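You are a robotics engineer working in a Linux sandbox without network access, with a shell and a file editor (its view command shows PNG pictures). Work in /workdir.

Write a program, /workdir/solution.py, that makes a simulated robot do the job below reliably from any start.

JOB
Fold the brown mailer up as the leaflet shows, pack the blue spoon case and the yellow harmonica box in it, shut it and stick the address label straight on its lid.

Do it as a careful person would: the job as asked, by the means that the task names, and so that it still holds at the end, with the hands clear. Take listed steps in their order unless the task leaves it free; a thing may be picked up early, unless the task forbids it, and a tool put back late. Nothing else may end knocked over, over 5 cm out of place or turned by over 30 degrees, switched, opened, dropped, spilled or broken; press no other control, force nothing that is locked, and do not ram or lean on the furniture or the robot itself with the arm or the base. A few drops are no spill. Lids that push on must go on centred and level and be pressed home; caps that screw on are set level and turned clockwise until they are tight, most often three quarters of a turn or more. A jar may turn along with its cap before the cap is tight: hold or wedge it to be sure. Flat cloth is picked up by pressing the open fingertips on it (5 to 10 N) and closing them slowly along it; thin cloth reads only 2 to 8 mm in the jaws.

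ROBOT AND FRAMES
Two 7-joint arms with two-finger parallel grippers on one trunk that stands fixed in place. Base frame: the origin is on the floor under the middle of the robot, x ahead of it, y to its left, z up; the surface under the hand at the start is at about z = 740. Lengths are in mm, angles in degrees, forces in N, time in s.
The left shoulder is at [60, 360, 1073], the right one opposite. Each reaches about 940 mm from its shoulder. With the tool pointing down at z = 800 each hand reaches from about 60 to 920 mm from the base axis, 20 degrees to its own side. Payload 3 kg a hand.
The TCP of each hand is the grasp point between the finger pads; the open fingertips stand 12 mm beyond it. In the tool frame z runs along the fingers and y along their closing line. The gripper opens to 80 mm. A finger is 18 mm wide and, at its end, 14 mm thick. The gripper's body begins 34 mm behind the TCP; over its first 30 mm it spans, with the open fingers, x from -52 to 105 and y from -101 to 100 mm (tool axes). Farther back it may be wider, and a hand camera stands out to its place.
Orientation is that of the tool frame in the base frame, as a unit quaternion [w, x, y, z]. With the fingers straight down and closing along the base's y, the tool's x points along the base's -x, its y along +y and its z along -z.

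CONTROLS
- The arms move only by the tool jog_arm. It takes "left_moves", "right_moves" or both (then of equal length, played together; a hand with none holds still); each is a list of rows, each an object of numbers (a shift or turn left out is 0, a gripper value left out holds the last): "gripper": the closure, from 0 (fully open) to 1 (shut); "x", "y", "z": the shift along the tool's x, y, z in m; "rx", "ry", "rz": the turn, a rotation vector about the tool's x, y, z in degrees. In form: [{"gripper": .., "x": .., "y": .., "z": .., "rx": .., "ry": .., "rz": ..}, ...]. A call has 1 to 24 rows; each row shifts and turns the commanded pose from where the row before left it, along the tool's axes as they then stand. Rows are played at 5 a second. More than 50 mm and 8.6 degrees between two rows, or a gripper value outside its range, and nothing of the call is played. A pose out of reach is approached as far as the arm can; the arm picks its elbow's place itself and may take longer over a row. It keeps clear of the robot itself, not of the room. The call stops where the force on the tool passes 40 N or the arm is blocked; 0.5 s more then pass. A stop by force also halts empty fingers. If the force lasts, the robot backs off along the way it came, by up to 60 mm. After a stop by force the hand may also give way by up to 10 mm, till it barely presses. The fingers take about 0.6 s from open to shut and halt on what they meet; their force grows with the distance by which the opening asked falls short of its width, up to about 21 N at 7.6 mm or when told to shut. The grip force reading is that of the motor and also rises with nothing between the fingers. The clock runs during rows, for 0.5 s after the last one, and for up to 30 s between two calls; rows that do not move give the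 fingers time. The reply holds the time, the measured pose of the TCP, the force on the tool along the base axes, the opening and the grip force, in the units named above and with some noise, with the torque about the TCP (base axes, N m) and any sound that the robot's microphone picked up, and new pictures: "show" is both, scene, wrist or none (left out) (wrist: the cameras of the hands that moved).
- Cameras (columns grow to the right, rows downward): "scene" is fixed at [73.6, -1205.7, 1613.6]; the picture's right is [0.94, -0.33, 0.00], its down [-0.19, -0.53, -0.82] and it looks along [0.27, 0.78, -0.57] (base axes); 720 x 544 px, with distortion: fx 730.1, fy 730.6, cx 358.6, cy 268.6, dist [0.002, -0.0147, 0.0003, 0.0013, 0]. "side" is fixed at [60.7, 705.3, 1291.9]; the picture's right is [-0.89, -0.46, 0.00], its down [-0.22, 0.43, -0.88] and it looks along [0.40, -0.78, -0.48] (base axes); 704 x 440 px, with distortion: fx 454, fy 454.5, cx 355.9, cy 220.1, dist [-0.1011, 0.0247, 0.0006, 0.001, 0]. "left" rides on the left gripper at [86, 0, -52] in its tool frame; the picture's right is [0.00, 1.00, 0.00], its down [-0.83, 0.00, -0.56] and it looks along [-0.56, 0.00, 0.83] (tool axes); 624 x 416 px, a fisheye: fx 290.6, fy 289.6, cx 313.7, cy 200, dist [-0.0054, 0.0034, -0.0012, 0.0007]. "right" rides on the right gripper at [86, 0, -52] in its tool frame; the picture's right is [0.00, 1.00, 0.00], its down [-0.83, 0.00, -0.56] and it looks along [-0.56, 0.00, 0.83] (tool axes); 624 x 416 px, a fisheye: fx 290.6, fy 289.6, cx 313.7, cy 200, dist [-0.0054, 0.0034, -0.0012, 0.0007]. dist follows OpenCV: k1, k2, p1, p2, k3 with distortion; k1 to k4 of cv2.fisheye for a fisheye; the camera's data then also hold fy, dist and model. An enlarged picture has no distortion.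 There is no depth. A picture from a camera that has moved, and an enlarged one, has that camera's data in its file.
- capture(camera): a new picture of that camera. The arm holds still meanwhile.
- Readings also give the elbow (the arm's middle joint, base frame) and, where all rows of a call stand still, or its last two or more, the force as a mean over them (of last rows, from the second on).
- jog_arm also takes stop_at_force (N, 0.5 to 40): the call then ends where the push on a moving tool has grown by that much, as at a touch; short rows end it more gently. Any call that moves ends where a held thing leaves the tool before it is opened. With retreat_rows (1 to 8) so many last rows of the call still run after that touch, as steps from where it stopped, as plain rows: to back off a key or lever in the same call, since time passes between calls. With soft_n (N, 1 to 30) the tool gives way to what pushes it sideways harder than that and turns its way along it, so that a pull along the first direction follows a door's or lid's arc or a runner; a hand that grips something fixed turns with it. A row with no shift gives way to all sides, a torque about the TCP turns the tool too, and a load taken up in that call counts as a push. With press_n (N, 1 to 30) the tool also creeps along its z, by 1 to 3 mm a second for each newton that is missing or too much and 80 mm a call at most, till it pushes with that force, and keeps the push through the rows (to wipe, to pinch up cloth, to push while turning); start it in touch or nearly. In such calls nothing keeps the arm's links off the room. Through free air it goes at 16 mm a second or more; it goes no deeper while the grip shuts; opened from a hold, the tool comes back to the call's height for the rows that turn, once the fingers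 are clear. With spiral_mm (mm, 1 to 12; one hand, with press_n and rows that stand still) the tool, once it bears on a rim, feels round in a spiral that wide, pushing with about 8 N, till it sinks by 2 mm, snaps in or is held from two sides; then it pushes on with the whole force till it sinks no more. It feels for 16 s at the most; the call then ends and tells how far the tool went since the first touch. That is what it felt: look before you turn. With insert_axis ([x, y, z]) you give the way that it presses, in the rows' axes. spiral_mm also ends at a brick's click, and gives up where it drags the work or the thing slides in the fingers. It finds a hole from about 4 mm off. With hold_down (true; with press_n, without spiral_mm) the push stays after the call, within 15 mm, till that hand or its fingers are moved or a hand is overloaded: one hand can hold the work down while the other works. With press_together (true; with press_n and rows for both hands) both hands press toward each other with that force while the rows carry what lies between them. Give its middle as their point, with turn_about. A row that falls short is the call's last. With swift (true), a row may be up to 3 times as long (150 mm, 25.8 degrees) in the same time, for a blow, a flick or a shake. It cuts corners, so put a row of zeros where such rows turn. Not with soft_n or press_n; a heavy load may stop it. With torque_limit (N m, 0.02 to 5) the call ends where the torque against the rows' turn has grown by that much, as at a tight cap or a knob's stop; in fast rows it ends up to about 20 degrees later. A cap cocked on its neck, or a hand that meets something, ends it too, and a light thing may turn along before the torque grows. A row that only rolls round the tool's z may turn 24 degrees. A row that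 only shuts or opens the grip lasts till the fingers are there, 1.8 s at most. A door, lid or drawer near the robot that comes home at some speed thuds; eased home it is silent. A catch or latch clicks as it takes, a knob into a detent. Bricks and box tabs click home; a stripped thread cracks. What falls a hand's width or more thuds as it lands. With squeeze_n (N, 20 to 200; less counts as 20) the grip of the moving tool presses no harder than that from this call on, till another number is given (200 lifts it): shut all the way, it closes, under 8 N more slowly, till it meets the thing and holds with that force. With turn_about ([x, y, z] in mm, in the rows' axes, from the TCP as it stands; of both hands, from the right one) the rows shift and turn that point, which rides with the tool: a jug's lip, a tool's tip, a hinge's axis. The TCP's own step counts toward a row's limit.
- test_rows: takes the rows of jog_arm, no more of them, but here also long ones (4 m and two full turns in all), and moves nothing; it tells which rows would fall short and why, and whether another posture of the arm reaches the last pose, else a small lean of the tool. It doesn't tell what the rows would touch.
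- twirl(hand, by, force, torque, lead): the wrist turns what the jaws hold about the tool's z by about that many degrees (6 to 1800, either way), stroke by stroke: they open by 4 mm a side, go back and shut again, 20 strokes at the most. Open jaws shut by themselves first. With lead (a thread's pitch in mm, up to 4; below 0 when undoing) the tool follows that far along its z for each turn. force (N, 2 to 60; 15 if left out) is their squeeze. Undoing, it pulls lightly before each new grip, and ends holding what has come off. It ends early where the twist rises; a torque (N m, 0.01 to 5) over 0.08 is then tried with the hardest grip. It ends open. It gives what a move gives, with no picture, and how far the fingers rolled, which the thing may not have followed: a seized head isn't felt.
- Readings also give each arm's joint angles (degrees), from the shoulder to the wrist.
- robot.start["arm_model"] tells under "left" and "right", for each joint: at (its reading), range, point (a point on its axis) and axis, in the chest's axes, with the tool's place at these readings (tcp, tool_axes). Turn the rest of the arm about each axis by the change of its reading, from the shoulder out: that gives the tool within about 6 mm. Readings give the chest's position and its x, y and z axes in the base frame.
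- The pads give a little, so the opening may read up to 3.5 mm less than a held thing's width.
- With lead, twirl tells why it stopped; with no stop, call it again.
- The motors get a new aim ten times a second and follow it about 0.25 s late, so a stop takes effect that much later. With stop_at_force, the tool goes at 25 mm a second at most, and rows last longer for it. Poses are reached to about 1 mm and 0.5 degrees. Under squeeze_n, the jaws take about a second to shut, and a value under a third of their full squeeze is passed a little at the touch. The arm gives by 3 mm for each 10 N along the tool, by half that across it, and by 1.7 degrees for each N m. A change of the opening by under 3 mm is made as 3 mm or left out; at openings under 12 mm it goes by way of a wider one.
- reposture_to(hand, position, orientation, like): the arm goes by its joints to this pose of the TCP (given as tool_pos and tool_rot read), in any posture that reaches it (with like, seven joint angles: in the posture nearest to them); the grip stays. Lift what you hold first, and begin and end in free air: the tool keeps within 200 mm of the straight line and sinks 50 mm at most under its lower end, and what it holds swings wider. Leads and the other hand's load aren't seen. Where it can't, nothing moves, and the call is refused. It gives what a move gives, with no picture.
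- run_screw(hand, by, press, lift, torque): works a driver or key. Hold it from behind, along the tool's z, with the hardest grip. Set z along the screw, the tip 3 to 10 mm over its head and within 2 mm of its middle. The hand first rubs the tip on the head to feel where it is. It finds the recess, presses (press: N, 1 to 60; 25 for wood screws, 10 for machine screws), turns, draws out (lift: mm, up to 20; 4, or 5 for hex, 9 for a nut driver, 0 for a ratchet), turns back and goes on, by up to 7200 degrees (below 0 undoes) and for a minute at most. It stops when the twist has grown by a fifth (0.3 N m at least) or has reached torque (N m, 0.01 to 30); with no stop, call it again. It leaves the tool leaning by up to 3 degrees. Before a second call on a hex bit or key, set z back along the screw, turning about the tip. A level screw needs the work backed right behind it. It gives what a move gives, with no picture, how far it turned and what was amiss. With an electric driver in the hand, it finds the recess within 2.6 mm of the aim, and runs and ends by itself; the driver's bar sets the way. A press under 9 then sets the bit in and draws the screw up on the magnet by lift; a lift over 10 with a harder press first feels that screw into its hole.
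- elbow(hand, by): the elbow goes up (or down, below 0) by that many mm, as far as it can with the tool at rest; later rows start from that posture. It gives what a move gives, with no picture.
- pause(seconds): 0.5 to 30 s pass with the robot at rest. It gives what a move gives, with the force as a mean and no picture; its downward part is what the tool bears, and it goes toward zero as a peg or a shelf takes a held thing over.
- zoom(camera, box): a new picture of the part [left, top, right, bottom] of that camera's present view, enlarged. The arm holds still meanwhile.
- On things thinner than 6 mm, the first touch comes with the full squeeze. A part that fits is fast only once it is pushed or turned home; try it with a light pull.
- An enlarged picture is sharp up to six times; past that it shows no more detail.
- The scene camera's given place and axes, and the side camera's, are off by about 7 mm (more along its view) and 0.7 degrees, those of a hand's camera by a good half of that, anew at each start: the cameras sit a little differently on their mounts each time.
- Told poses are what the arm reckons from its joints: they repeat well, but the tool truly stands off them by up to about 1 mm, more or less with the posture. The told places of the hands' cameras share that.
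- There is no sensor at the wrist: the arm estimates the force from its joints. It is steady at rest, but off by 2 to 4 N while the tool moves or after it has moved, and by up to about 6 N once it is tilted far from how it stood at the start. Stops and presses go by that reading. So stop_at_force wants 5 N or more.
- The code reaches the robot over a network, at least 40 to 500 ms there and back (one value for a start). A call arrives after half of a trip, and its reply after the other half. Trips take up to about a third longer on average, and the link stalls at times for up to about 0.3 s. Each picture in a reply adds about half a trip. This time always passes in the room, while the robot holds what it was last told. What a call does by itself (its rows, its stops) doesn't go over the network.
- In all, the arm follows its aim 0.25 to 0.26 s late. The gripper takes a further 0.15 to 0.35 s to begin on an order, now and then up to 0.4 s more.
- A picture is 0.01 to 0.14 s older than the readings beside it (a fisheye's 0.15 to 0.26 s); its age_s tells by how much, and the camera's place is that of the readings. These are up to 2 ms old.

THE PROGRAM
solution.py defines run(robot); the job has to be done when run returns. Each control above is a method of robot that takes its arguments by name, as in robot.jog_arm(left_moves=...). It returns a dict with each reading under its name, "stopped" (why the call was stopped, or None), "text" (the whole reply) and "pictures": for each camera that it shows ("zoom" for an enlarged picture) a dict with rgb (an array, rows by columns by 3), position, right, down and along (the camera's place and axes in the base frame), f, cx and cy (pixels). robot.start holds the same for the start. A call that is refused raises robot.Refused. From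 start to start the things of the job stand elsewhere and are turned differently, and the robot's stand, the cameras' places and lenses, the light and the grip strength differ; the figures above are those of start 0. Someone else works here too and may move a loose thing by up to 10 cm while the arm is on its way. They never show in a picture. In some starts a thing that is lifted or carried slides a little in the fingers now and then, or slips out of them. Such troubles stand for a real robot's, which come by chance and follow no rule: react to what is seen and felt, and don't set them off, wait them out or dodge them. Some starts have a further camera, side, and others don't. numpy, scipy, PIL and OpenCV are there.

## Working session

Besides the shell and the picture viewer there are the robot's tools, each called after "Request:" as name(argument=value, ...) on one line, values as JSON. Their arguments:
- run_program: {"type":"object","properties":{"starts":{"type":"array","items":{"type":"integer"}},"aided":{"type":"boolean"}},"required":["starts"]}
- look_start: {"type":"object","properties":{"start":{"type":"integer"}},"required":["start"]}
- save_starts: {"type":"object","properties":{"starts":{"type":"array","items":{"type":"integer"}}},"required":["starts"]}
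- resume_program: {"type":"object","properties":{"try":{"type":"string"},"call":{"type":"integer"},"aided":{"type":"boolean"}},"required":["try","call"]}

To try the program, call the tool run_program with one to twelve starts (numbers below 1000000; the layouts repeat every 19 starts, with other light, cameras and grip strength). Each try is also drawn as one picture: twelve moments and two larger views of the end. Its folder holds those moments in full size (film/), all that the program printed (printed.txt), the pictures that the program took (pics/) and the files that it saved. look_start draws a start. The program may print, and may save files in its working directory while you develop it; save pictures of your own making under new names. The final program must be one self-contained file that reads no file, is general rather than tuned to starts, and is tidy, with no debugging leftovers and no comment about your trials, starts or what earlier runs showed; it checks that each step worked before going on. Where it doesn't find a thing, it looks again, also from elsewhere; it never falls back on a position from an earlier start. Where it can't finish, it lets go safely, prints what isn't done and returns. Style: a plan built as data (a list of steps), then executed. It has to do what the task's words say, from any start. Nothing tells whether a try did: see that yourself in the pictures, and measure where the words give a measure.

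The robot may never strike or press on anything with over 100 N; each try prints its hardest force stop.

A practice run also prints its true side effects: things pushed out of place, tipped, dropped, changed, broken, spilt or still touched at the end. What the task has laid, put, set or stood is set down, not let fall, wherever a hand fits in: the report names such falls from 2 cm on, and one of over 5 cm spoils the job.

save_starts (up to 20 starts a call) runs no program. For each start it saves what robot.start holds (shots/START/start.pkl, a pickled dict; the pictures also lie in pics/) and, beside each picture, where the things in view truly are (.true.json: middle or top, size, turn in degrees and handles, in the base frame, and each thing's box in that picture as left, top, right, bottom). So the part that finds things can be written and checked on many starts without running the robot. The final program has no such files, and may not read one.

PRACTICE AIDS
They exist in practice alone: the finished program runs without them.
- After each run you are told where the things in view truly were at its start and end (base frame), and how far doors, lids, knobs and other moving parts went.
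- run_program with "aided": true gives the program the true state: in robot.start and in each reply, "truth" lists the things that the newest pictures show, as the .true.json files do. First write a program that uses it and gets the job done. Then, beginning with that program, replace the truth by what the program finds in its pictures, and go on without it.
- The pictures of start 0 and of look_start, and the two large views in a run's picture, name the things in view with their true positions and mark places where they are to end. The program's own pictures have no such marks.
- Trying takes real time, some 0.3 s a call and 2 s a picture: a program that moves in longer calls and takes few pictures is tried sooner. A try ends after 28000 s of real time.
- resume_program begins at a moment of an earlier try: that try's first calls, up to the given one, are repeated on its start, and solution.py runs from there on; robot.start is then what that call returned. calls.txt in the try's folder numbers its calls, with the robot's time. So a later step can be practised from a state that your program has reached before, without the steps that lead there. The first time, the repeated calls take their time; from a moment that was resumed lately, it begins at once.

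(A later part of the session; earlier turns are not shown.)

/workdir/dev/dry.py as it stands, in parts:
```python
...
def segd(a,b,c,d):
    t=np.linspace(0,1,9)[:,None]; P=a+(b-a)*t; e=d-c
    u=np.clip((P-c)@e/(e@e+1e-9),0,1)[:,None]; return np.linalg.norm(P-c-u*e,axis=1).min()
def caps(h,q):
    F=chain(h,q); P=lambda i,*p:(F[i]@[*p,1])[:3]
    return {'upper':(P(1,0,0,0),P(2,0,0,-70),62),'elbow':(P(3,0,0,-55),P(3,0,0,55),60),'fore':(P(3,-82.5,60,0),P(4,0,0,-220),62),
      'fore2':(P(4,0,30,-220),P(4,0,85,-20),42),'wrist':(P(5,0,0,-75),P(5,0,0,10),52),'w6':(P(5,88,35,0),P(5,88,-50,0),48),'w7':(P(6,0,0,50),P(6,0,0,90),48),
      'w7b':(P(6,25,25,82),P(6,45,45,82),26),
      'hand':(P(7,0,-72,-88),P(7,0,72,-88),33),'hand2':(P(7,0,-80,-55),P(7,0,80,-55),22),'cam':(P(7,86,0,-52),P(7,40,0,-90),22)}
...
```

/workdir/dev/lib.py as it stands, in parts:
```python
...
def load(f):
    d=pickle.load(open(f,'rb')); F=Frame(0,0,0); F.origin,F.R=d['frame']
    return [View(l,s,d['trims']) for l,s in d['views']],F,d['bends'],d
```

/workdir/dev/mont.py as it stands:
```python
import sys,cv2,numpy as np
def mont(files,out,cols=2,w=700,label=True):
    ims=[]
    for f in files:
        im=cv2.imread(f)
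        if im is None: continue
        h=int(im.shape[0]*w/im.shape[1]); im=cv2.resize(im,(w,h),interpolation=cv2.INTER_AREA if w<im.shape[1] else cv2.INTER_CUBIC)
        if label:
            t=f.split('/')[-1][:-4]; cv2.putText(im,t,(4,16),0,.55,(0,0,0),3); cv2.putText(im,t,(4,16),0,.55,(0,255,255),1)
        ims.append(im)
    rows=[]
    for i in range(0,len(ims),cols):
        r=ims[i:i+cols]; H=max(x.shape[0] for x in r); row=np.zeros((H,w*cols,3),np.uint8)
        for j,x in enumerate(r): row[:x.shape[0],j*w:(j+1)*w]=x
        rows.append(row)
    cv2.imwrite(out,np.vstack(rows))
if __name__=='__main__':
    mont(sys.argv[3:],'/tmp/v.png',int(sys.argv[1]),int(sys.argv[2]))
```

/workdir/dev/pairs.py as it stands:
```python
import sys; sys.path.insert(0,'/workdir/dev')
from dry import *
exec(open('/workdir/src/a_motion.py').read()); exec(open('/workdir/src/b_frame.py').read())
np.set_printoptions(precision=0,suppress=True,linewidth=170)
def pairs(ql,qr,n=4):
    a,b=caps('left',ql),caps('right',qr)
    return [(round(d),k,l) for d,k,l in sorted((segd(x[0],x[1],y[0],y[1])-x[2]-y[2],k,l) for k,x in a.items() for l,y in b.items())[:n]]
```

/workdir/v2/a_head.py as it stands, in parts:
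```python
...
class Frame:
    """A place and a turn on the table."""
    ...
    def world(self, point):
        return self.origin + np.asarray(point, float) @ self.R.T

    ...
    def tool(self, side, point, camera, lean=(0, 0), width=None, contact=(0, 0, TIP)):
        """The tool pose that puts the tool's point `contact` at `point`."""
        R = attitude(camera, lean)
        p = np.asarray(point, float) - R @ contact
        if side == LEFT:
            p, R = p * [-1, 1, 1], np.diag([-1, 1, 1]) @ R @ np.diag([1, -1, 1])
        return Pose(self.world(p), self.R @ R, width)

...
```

```bash
cd /workdir && cat src/dev_lab.py | tail -40; cat dev/lab_ik.py; ls start0 start0/pics shots | head -40; python3 -c "
import json,glob
for f in ['shots/10/pics/000_scene.true.json']:
    try:
        for t in json.load(open(f)):
            if 'label' in t['name'] or 'feeder' in t['name']: print(t)
    except Exception as e: print(e)
"; ls shots/10 shots/10/pics; ls *.png /tmp/*.png 2>/dev/null | head -30
```

```text
        t=r.get('truth')
        if t:
            if isinstance(t,dict): t=t.get('things',t)
            for x in t: s.truth[x['name']]=x
    def call(s,control,**a):
        r=super().call(control,**a); s.n+=1; s.note(r); s.keep()
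        extra=[l for l in r['text'].split('\n') if l.strip() and not l.startswith(('truth','time:','left_','right_','chest ','left joints','right joints','stops so far'))]
        if extra and control not in('capture','zoom','elbow'): print(f'  TEXT[{s.n}]',' | '.join(extra)[:300])
        return r
    F=None
    def keep(s):
        with open('book.jsonl','a') as f:
            f.write(json.dumps({'n':s.n,'truth':s.truth,'prev':s.prev,'F':[*s.F.origin[:2],s.F.yaw] if s.F else None,'aim':{h:[a.p.tolist(),a.R.tolist()] for h,a in s.aim.items()}})+'\n')
    def look(s):
        for c in ('scene','side'):
            try: s.call('capture',camera=c)
            except s.robot.Refused: pass
    def true_box(s):
        m=s.truth['brown mailer']; return Frame(m['centre'][0],m['centre'][1],m['yaw'])
    def log(s,tag,F,pic=True,hs=HANDS,q=False):
        s.F=F
        if pic is True: s.look()
        elif pic: s.call('capture',camera=pic)
        o=f'[{s.n}] {tag:8s}'
        for h in hs:
            o+=f' {h[0].upper()}{F.local(s.pose(h).p)} F{(F.R.T@s.force(h)).round().astype(int)} w{s.state[h+"_width"]:.0f}'
            if q: o+=f' q{np.round(s.state[h+"_joint angles"]).astype(int)}'
        now={k.replace('brown mailer ',''):v['now'] for k,v in s.truth.items() if 'now' in v}
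        m=s.truth.get('brown mailer')
        if m: o+=f" box{F.local(np.array(m['centre'],float)).round().astype(int)} {m['yaw']:.0f} {m.get('tilt')}"
        ab=lambda k:''.join(w[0] if i<len(k.split())-1 else w[:3] for i,w in enumerate(k.split()))
        o+=' '+' '.join(f'{ab(k)}={v:.0f}' for k,v in now.items() if abs(v-s.prev.get(k,0))>.9); s.prev.update({k:v for k,v in now.items() if abs(v-s.prev.get(k,0))>.9})
        print(o.replace('  ',' ').replace('[ ','['))
    def view(s,name,P,w=170,cams=('scene','side')):
        for cam in cams:
            if cam not in s.cams: continue
            c=s.cams[cam]; q=project(c,P); k=w*c['f']/np.linalg.norm(P-c['position'])
            H,W=c['rgb'].shape[:2]
            box=[max(q[0]-k,0),max(q[1]-k*.8,0),min(q[0]+k,W),min(q[1]+k*.8,H)]
            save(s.call('zoom',camera=cam,box=[int(b) for b in box])['pictures']['zoom'],f'{name}_{cam}')
from pairs import *
print(LO,HI)
def own(q):
    c=caps('right',q); base=(np.array([60,-360,760.]),np.array([60,-360,1073.]),85)
    o=[(segd(x[0],x[1],y[0],y[1])-x[2]-y[2]) for k,x in c.items() if k in('wrist','w6','w7','hand','hand2','cam','fore2') for y in (base,c['upper'])]
    tb=min(min(x[0][2],x[1][2])-x[2]-740 for k,x in c.items() if k in('wrist','w6','w7','fore2','fore','elbow'))
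    return min(o),tb
for n in range(19):
    T={x['name']:x for f in glob.glob(f'/workdir/shots/{n}/pics/*.true.json') for x in json.load(open(f))['things']}
    t=T['address label']; A=Frame(*t['centre'][:2],t['yaw']); o=f"{n:2d} {np.array(t['centre'][:2])} {t['yaw']:.0f}"
    for side,cam in ((1,-90),(1,90),(-1,-90)):
        P=A.tool((side*19,-37,79),cam,(side*47,0),0)
        q=np.array([0,0,0,140,0,40,0.]) ; st=A.tool((0,-37,200),cam,(0,0),0)
        q[6]=0 if cam==-90 else -170
        q,e=ik('right',q,st.p,st.R,rest=np.array([0,0,0,140,0,40,q[6]]),n=60)
        for f in np.linspace(0,1,6):
            S=A.tool((side*19*f,-37,200-121*f),cam,(side*47*f,0),0); q,e=ik('right',q,S.p,S.R,n=40)
        o+=f' | {q.round()} e{e:.0f} m{np.minimum(q-LO,HI-q).min():.0f} g{own(q)[0]:.0f}'
    print(o.replace('.','').replace('  ',' ').replace('  ',' '))
shots:
0
1
10
11
12
13
14
15
16
17
18
2
3
4
5
6
7
8
9

start0:
pics

start0/pics:
000_left.json
000_left.png
000_right.json
000_right.png
000_scene.json
000_scene.png
000_side.json
000_side.png
string indices must be integers, not 'str'
shots/10:
pics
start.pkl

shots/10/pics:
000_left.json
000_left.png
000_left.true.json
000_right.json
000_right.png
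000_right.true.json
000_scene.json
000_scene.png
000_scene.true.json
000_side.json
000_side.png
000_side.true.json
/tmp/a.png
/tmp/b.png
/tmp/leaf.png
/tmp/m0.png
/tmp/m1.png
/tmp/v.png
```

```bash
cd /workdir && cat rect_leaf.py | head -30; ls runs/069_start10 runs/068_start10; cat runs/069_start10/printed.txt | cut -c1-200 | tail -30; tail -25 runs/069_start10/solution.py 2>/dev/null
```

```text
import cv2, numpy as np, json
R='runs/002_start0/pics/'
def load(n): return cv2.imread(R+n+'.png'), json.load(open(R+n+'.json'))
im,c0=load('001_zoom')
src=np.float32([[318,17],[612,228],[383,537],[148,282]])
W,H=2100,1500
dst=np.float32([[0,0],[W,0],[W,H],[0,H]])
out=cv2.warpPerspective(im,cv2.getPerspectiveTransform(src,dst),(W,H),flags=cv2.INTER_CUBIC)
for n in ['005_zoom','004_zoom','003_zoom','002_zoom']:
    im,c=load(n)
    s=(src-[c0['cx'],c0['cy']])/c0['f']*c['f']+[c['cx'],c['cy']]
    M=cv2.getPerspectiveTransform(np.float32(s),dst)
    w=cv2.warpPerspective(im,M,(W,H),flags=cv2.INTER_CUBIC)
    m=cv2.warpPerspective(np.ones(im.shape[:2],np.uint8),M,(W,H))
    m=cv2.erode(m,np.ones((9,9)))
    out[m>0]=w[m>0]
cv2.imwrite('/tmp/leaf.png',out)
runs/068_start10:
a_h.json
a_h.png
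a_scene.json
a_scene.png
a_side.json
a_side.png
b_h.json
b_h.png
b_scene.json
b_scene.png
b_side.json
b_side.png
book.jsonl
c_h.json
c_h.png
c_scene.json
c_scene.png
c_side.json
c_side.png
calls.txt
d_h.json
d_h.png
d_scene.json
d_scene.png
d_side.json
d_side.png
e_h.json
e_h.png
e_scene.json
e_scene.png
e_side.json
e_side.png
f_h.json
f_h.png
f_scene.json
f_scene.png
f_side.json
f_side.png
film
film.png
pics
printed.txt
solution.py

runs/069_start10:
book.jsonl
c_scene.json
c_scene.png
c_side.json
c_side.png
calls.txt
d_scene.json
d_scene.png
d_side.json
d_side.png
e_scene.json
e_scene.png
e_side.json
e_side.png
f_scene.json
f_scene.png
f_side.json
f_side.png
film
film.png
g_h.json
g_h.png
g_scene.json
g_scene.png
g_side.json
g_side.png
pics
printed.txt
solution.py
[460] pressed L[-13.2 -37.4 95.8] F[0 2 -1] w0 R[1.8 36.2 77.2] F[5 -2 12] w26 box[-20 -1  1] -90 0 
   label [ 8. -2. 79.] {'yaw': -89.0, 'tilt': 30, 'foot_top_z': [801.0, 837.0]}
[465] open   L[-12.9 -38.8 96. ] F[-1 -2 0] w9 R[1.3 36.4 76.7] F[4 0 9] w26 box[-22 -1  1] -91 0 
   label [ 6. -2. 79.] {'yaw': -90.0, 'tilt': 19, 'foot_top_z': [800.0, 838.0]}
[470] away   L[-19.9 -66.9 93.6] F[0 -1 0] w9 R[1.4 36.4 76.7] F[4 0 8] w26 box[-22 -1  1] -91 0 
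   label [ 6. -4. 60.] {'yaw': -90.0, 'tilt': 1, 'foot_top_z': [799.0, 802.0]}
[475] clear  L[-164.6 -73.7 161.4] F[-1 -1 0] w9 R[2.1 35.8 117.9] F[5 0 0] w26 box[-22 -1  1] -91 0 
   label [ 6. -4. 60.] {'yaw': -90.0, 'tilt': 2, 'foot_top_z': [798.0, 802.0]}
[481] mid   L[-164.2 -73.7 161.3] F[2 0 -1] w9 R[-1.6 0.8 72.9] F[1 -1 6] w0 box[-22 -1  1] -91 0 
[483] row   L[-164.2 -73.8 161.3] F[0 -1 0] w9 R[21.6 33.7 74. ] F[2 -1 7] w0 box[-22  0  1] -91 0 
[485] row   L[-164.2 -73.7 161.3] F[1 -1 1] w9 R[22.1 1.3 72.8] F[0 -1 5] w0 box[-23  1  1] -91 0 riwal=100
[487] row   L[-164.2 -73.7 161.3] F[1 -1 0] w9 R[21.6 -32.4 71.6] F[1 -2 5] w0 box[-23  1  1] -91 0 
   label [ 5. -2. 60.] {'yaw': -90.0, 'tilt': 2, 'foot_top_z': [798.0, 802.0]}
    g.move({o: [A.tool((-140, 60, LID + 80), 0, (20, 0), 40, side=s)._replace(p=g.aim[o].p + A.R @ (-s * 50, 60, 20), R=g.aim[o].R)]})
    g.move({h: [P(-7, 58)]}); g.move({o: g.swing(o, Q(120, 70))}); g.log('over', A, 0, q=True); snap(g, A, 'a', hand=o)
    g.move({h: [P(-7, 44), P(3, 36), P(9, 24)]}, step=2); g.log('laid', A, 0); snap(g, A, 'b', hand=o)
    g.move({o: [Q(38, 35)]}, step=15); g.move({o: [Q(38, 4)]}, step=5); g.move({o: [Q(38, -2.5)]}, step=1.5); g.log('pressed', A, 0, q=True); snap(g, A, 'c', hand=o)
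    g.move({h: [P(9, 24)._replace(width=8)]}); g.log('open', A, 0); snap(g, A, 'd', hand=o)
    g.move({h: [P(45, 24)._replace(width=8)]}, step=2); g.log('away', A, 0); snap(g, A, 'e', hand=o)
    g.move({h: [P(140, 80)._replace(width=8)], o: [Q(38, 8), Q(70, 60)]}, step=15); g.log('clear', A, 0); snap(g, A, 'f', hand=o)

def stick2(g, A, s):
    h, o = HAND[s], HAND[-s]; P = lambda u, z, dv=0, w=0: label_grip(Frame(*A.world((0, dv, 0))[:2], A.yaw), s, u, LID + z, 0, 32)._replace(width=w)
    Q = lambda v, z: A.tool((4, v, LID + z), 90, (0, 35), 26, (9, 0, TIP), -s)
    g.move({o: [Q(36, 35)]}, step=15); g.move({o: [Q(36, 4)]}, step=5); g.move({o: [Q(36, -4)]}, step=1.5); g.log('pressed', A, 0); snap(g, A, 'c')
    g.move({h: [P(9, 24, 0, 8)]}); g.log('open', A, 0); snap(g, A, 'd')
    g.move({h: [P(16, 22, -28, 8)]}, step=2); g.log('away', A, 0); snap(g, A, 'e')
    g.move({h: [P(30, 40, -35, 8), P(160, 90, -35, 8)], o: [Q(36, 8), Q(36, 40)]}, step=15); g.log('clear', A, 0); snap(g, A, 'f')
    T = lambda u, v, z: A.tool((u, v, LID + z - 1.5 + v * .026), 0, (0, 0), 0, side=-s)
    g.travel({o: T(0, 0, 10)}, 850); g.move({o: [T(0, 0, -3)]}, step=1.5); g.log('mid', A, 0)
    for v in (33, 0, -33):
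        way = []
        for u in (-24, -8, 8, 24): way += [T(u, v, 4), T(u, v, 4), T(u, v, 0), T(u, v, -3), T(u, v, -3), T(u, v, -3), T(u, v, 4), T(u, v, 4)]
        g.move({o: [T(*A.local(g.aim[o].p)[:2] * (-s, 1), 4)] + way[:-2]}); g.log('row', A, 0)
    g.move({o: [T(24, -33, 10), T(60, 0, 100)]}); snap(g, A, 'g', hand=o)
def run(robot):
    g = Lab(robot); F = Frame(467, -4, -90)
    stick2(g, Frame(*F.world((20, 1, 0))[:2], -90), -1)
```

```bash
cd /workdir && python3 dev/mont.py 1 1400 /tmp/leaf.png; tail -14 runs/068_start10/solution.py | cut -c1-260; for r in 066 067; do ls -d runs/${r}*; tail -9 runs/${r}*/solution.py | cut -c1-260; done; python3 - <<'E'
import json,glob
T={x['name']:x for f in glob.glob('/workdir/shots/10/pics/*.true.json') for x in json.load(open(f))['things']}
for k,t in T.items():
    if not k.startswith('brown mailer ') or 'inside' in k: print(t)
E
```

```text
def stick(g, A, s):
    h, o = HAND[s], HAND[-s]; P = lambda u, z: label_grip(A, s, u, LID + z, 0, 32)
    Q = lambda v, z: A.tool((6, v, LID + z), 90, (0, 35), 16, (9, 0, TIP), -s)
    g.move({o: [A.tool((-140, 60, LID + 80), 0, (20, 0), 40, side=s)._replace(p=g.aim[o].p + A.R @ (-s * 50, 60, 20), R=g.aim[o].R)]})
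    g.move({h: [P(-7, 58)]}); g.move({o: g.swing(o, Q(120, 70))}); g.log('over', A, 0, q=True); snap(g, A, 'a', hand=o)
    g.move({h: [P(-7, 44), P(3, 36), P(9, 24)]}, step=2); g.log('laid', A, 0); snap(g, A, 'b', hand=o)
    g.move({o: [Q(38, 35)]}, step=15); g.move({o: [Q(38, 4)]}, step=5); g.move({o: [Q(38, -2.5)]}, step=1.5); g.log('pressed', A, 0, q=True); snap(g, A, 'c', hand=o)
    g.move({h: [P(9, 24)._replace(width=8)]}); g.log('open', A, 0); snap(g, A, 'd', hand=o)
    g.move({h: [P(45, 24)._replace(width=8)]}, step=2); g.log('away', A, 0); snap(g, A, 'e', hand=o)
    g.move({h: [P(140, 80)._replace(width=8)], o: [Q(38, 8), Q(70, 60)]}, step=15); g.log('clear', A, 0); snap(g, A, 'f', hand=o)
def run(robot):
    g = Lab(robot); F = Frame(467, -4, -90)
    stick(g, Frame(*F.world((20, 1, 0))[:2], -90), -1)
runs/066_start10
    A = Frame(398, -409, -118)
    P = lambda u, z, w, lean=50: A.tool((u, -37, z), -90, (-lean, 0), w, (0, -w / 2, TIP))
    print(A.local(P(-20, 75.5, 30).p))
    g.travel({'right': P(-60, 110, 30)}, 930); g.log('near', A, 0, q=True)
    g.move({'right': [P(-45, 82, 30), P(-19, 77, 30)]}, step=8); g.log('at', A, 0, q=True); snap(g, A, 'a')
    g.move({'right': [P(-19, 77, w) for w in (24, 18, 12, 6, 0)]}); g.log('pinch', A, 0); snap(g, A, 'b')
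    g.move({'right': [P(-19, 95, 0)]}, step=2); g.log('up20', A, 0); snap(g, A, 'c')
    g.move({'right': [P(-19, 125, 0)]}, step=3); g.log('up50', A, 0); snap(g, A, 'd')
    g.move({'right': [P(-19, 170, 0)]}, step=5); g.log('up95', A, 0); snap(g, A, 'e', (0, -10, 130))
runs/067_start10
    g.move({o: [Q(-27, 20), Q(-27, 4)]}, step=10); g.move({o: [Q(-27, -2.5)]}, step=1.5); g.log('pressed', A, 0, q=True)
    g.move({h: [P(15, LID + 16, 0)._replace(width=6)]}); g.log('open', A, 0); snap(g, A, 'c')
    g.move({h: [P(50, LID + 16, 0)._replace(width=6)]}, step=2); g.log('away', A, 0); snap(g, A, 'd')
    g.move({h: [P(120, LID + 80, 6)], o: [Q(-27, 8), Q(-80, 60)]}, step=15); g.log('clear', A, 0); snap(g, A, 'e', hand=o)
def run(robot):
    g = Lab(robot); F = Frame(467, -4, -90)
    g.travel({'right': Pose(np.array([450, -640, 1100.]), attitude(-135), 80)}, 1000)
    take_label(g, Frame(398, -409, -118), -1)
    stick(g, Frame(*F.world((20, 1, 0))[:2], -90), -1)
{'name': 'brown mailer', 'centre': [423.0, 22.0, 741.0], 'size': [206.0, 128.0, 3.0], 'yaw': -108.0, 'tilt': 0, 'foot_top_z': [740.0, 743.0], 'box': [11, -22, 158, 144]}
{'name': 'blue spoon case', 'centre': [384.0, 392.0, 756.0], 'size': [120.0, 42.0, 22.0], 'yaw': -146.0, 'tilt': 0, 'foot_top_z': [745.0, 767.0], 'box': [284, -49, 381, 55]}
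{'name': 'brown mailer inside', 'top': [426.0, 20.0, 743.0], 'size': [162.0, 101.0], 'yaw': -108.0}
{'name': 'yellow harmonica box', 'centre': [429.0, 317.0, 757.0], 'size': [110.0, 34.0, 24.0], 'yaw': -153.0, 'tilt': 0, 'foot_top_z': [745.0, 769.0], 'box': [217, -9, 304, 93]}
{'name': 'address label', 'centre': [398.0, -409.0, 815.0], 'size': [66.0, 95.0, 0.0], 'yaw': -118.0, 'tilt': 0, 'foot_top_z': [814.0, 816.0]}
{'name': 'sold tray', 'centre': [406.0, 354.0, 745.0], 'size': [150.0, 190.0, 11.0], 'yaw': -149.0, 'tilt': 0, 'foot_top_z': [740.0, 751.0], 'box': [187, -63, 411, 117]}
{'name': 'mailer leaflet', 'centre': [856.0, -1.0, 873.0], 'size': [420.0, 193.0, 265.0], 'yaw': -94.0, 'tilt': 0, 'foot_top_z': [740.0, 1005.0], 'box': [20, 229, 247, 398]}
```

View /tmp/v.png

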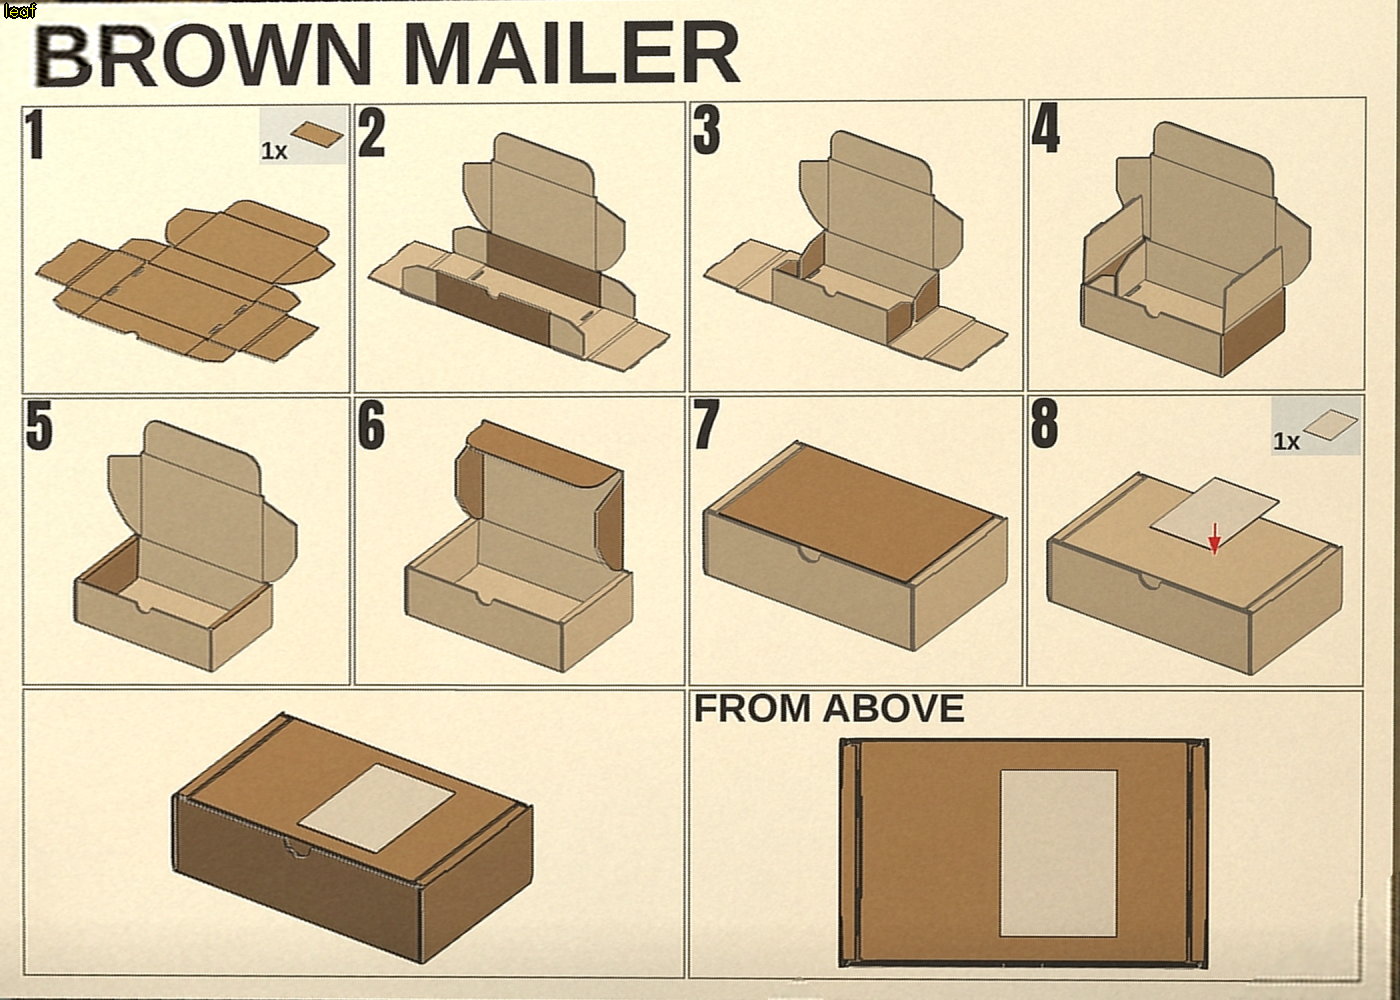

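```bash
cd /workdir/dev && cat > lab2.py <<'E'
from pairs import *
def own(h,q):
    c=caps(h,q); y=-360 if h=='right' else 360; base=(np.array([60,y,760.]),np.array([60,y,1073.]),85)
    return min((segd(x[0],x[1],y[0],y[1])-x[2]-y[2]) for k,x in c.items() if k in('wrist','w6','w7','hand','hand2','cam','fore2') for y in (base,c['upper']))
for n in range(19):
    T={x['name']:x for f in glob.glob(f'/workdir/shots/{n}/pics/*.true.json') for x in json.load(open(f))['things']}
    t=T['address label']; A=Frame(*t['centre'][:2],t['yaw']); o=f"{n:2d} {np.array(t['centre'][:2])} {t['yaw']:.0f}"
    for side,h in ((1,'right'),(-1,'left')):
        w=A.world((side*190,-37,0)); o+=f' | d{np.hypot(w[0]-60,w[1]+side*360):.0f}'
        q=np.array([0,0,0,140,0,40,0.]) ; st=A.tool((0,-37,200),-90,(0,0),0)
        if side<0: q[0]=-50
        q,e=ik(h,q,st.p,st.R,rest=q.copy(),n=60)
        for f in np.linspace(0,1,6):
            S=A.tool((side*30*f,-37,200-121*f),-90,(side*48*f,0),0); q,e=ik(h,q,S.p,S.R,n=40)
        o+=f' {q.round()} e{e:.0f} m{np.minimum(q-LO,HI-q).min():.0f} g{own(h,q):.0f}'
    print(o.replace('.','').replace('  ',' ').replace('  ',' '))
E
python3 lab2.py
```

```text
 0 [ 411 -522] -59 | d541 [ -9 31 -31 121 27 82 -90] e0 m53 g178 | d771 [-101 -85 155 28 17 30 104] e58 m9 g164
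 1 [ 418 -453] -110 | d366 [ 13 15 -51 153 67 65 -75] e0 m21 g142 | d733 [ 99 91 -76 68 135 73 -2] e0 m8 g180
 2 [ 393 -478] -58 | d501 [ -2 27 -34 130 29 79 -90] e0 m44 g171 | d725 [-83 -80 140 58 58 9 80] e0 m19 g177
 3 [ 354 -429] -58 | d441 [ 25 29 -56 140 39 80 -97] e0 m34 g162 | d667 [ 93 62 -25 86 5 -9 116] e0 m3 g187
 4 [ 430 -492] -96 | d446 [ -5 21 -36 140 52 71 -77] e0 m34 g166 | d748 [57 72 18 55 38 18 19] e0 m27 g179
 5 [ 327 -431] -115 | d274 [ 3 -98 -122 168 -76 78 13] e0 m1 g21 | d680 [-97 -54 160 83 92 43 -22] e0 m4 g174
 6 [ 463 -417] -91 | d438 [ -1 19 -29 142 55 67 -73] e0 m32 g165 | d693 [ 55 98 50 10 -15 46 40] e89 m1 g146
 7 [ 451 -449] -122 | d347 [ 12 12 -45 156 80 58 -71] e0 m18 g148 | d779 [ 83 96 -84 49 140 83 -5] e0 m3 g176
 8 [ 442 -494] -74 | d516 [-10 27 -29 127 38 78 -81] e0 m47 g176 | d742 [66 76 6 52 14 5 68] e0 m23 g181
 9 [ 398 -475] -59 | d501 [ -2 27 -33 130 30 79 -89] e0 m44 g171 | d722 [-84 -79 142 59 60 8 76] e0 m20 g177
10 [ 398 -409] -118 | d294 [-75 3 42 165 73 48 -73] e0 m9 g95 | d705 [-96 -61 144 78 97 59 -23] e0 m20 g175
11 [ 540 -571] -71 | d647 [-29 41 -11 97 29 88 -73] e0 m58 g193 | d854 [ 68 85 -14 26 27 31 72] e128 m14 g161
12 [ 560 -475] -77 | d593 [-22 34 -9 111 38 78 -67] e0 m63 g188 | d781 [62 85 -6 28 45 28 42] e39 m14 g162
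13 [ 420 -470] -117 | d356 [ 14 15 -53 155 72 64 -74] e0 m19 g141 | d765 [ 28 97 78 54 -49 41 34] e0 m2 g191
14 [ 371 -423] -87 | d381 [ 47 -71 -108 153 -43 63 -11] e0 m21 g110 | d651 [-80 -62 142 82 115 29 -6] e0 m22 g176
15 [ 434 -564] -71 | d563 [-18 33 -27 117 32 84 -85] e0 m57 g183 | d806 [ 88 90 -47 35 73 20 63] e55 m9 g166
16 [ 396 -412] -74 | d429 [ 8 19 -39 143 43 72 -83] e0 m31 g160 | d649 [-83 -62 148 78 112 15 2] e0 m16 g176
17 [ 376 -316] -69 | d379 [ 26 13 -43 152 49 66 -81] e0 m22 g133 | d555 [-60 -63 126 103 135 27 -2] e0 m29 g169
18 [ 558 -388] -93 | d500 [-15 23 -7 130 56 62 -63] e0 m44 g177 | d729 [30 71 39 70 10 15 22] e0 m28 g187
```

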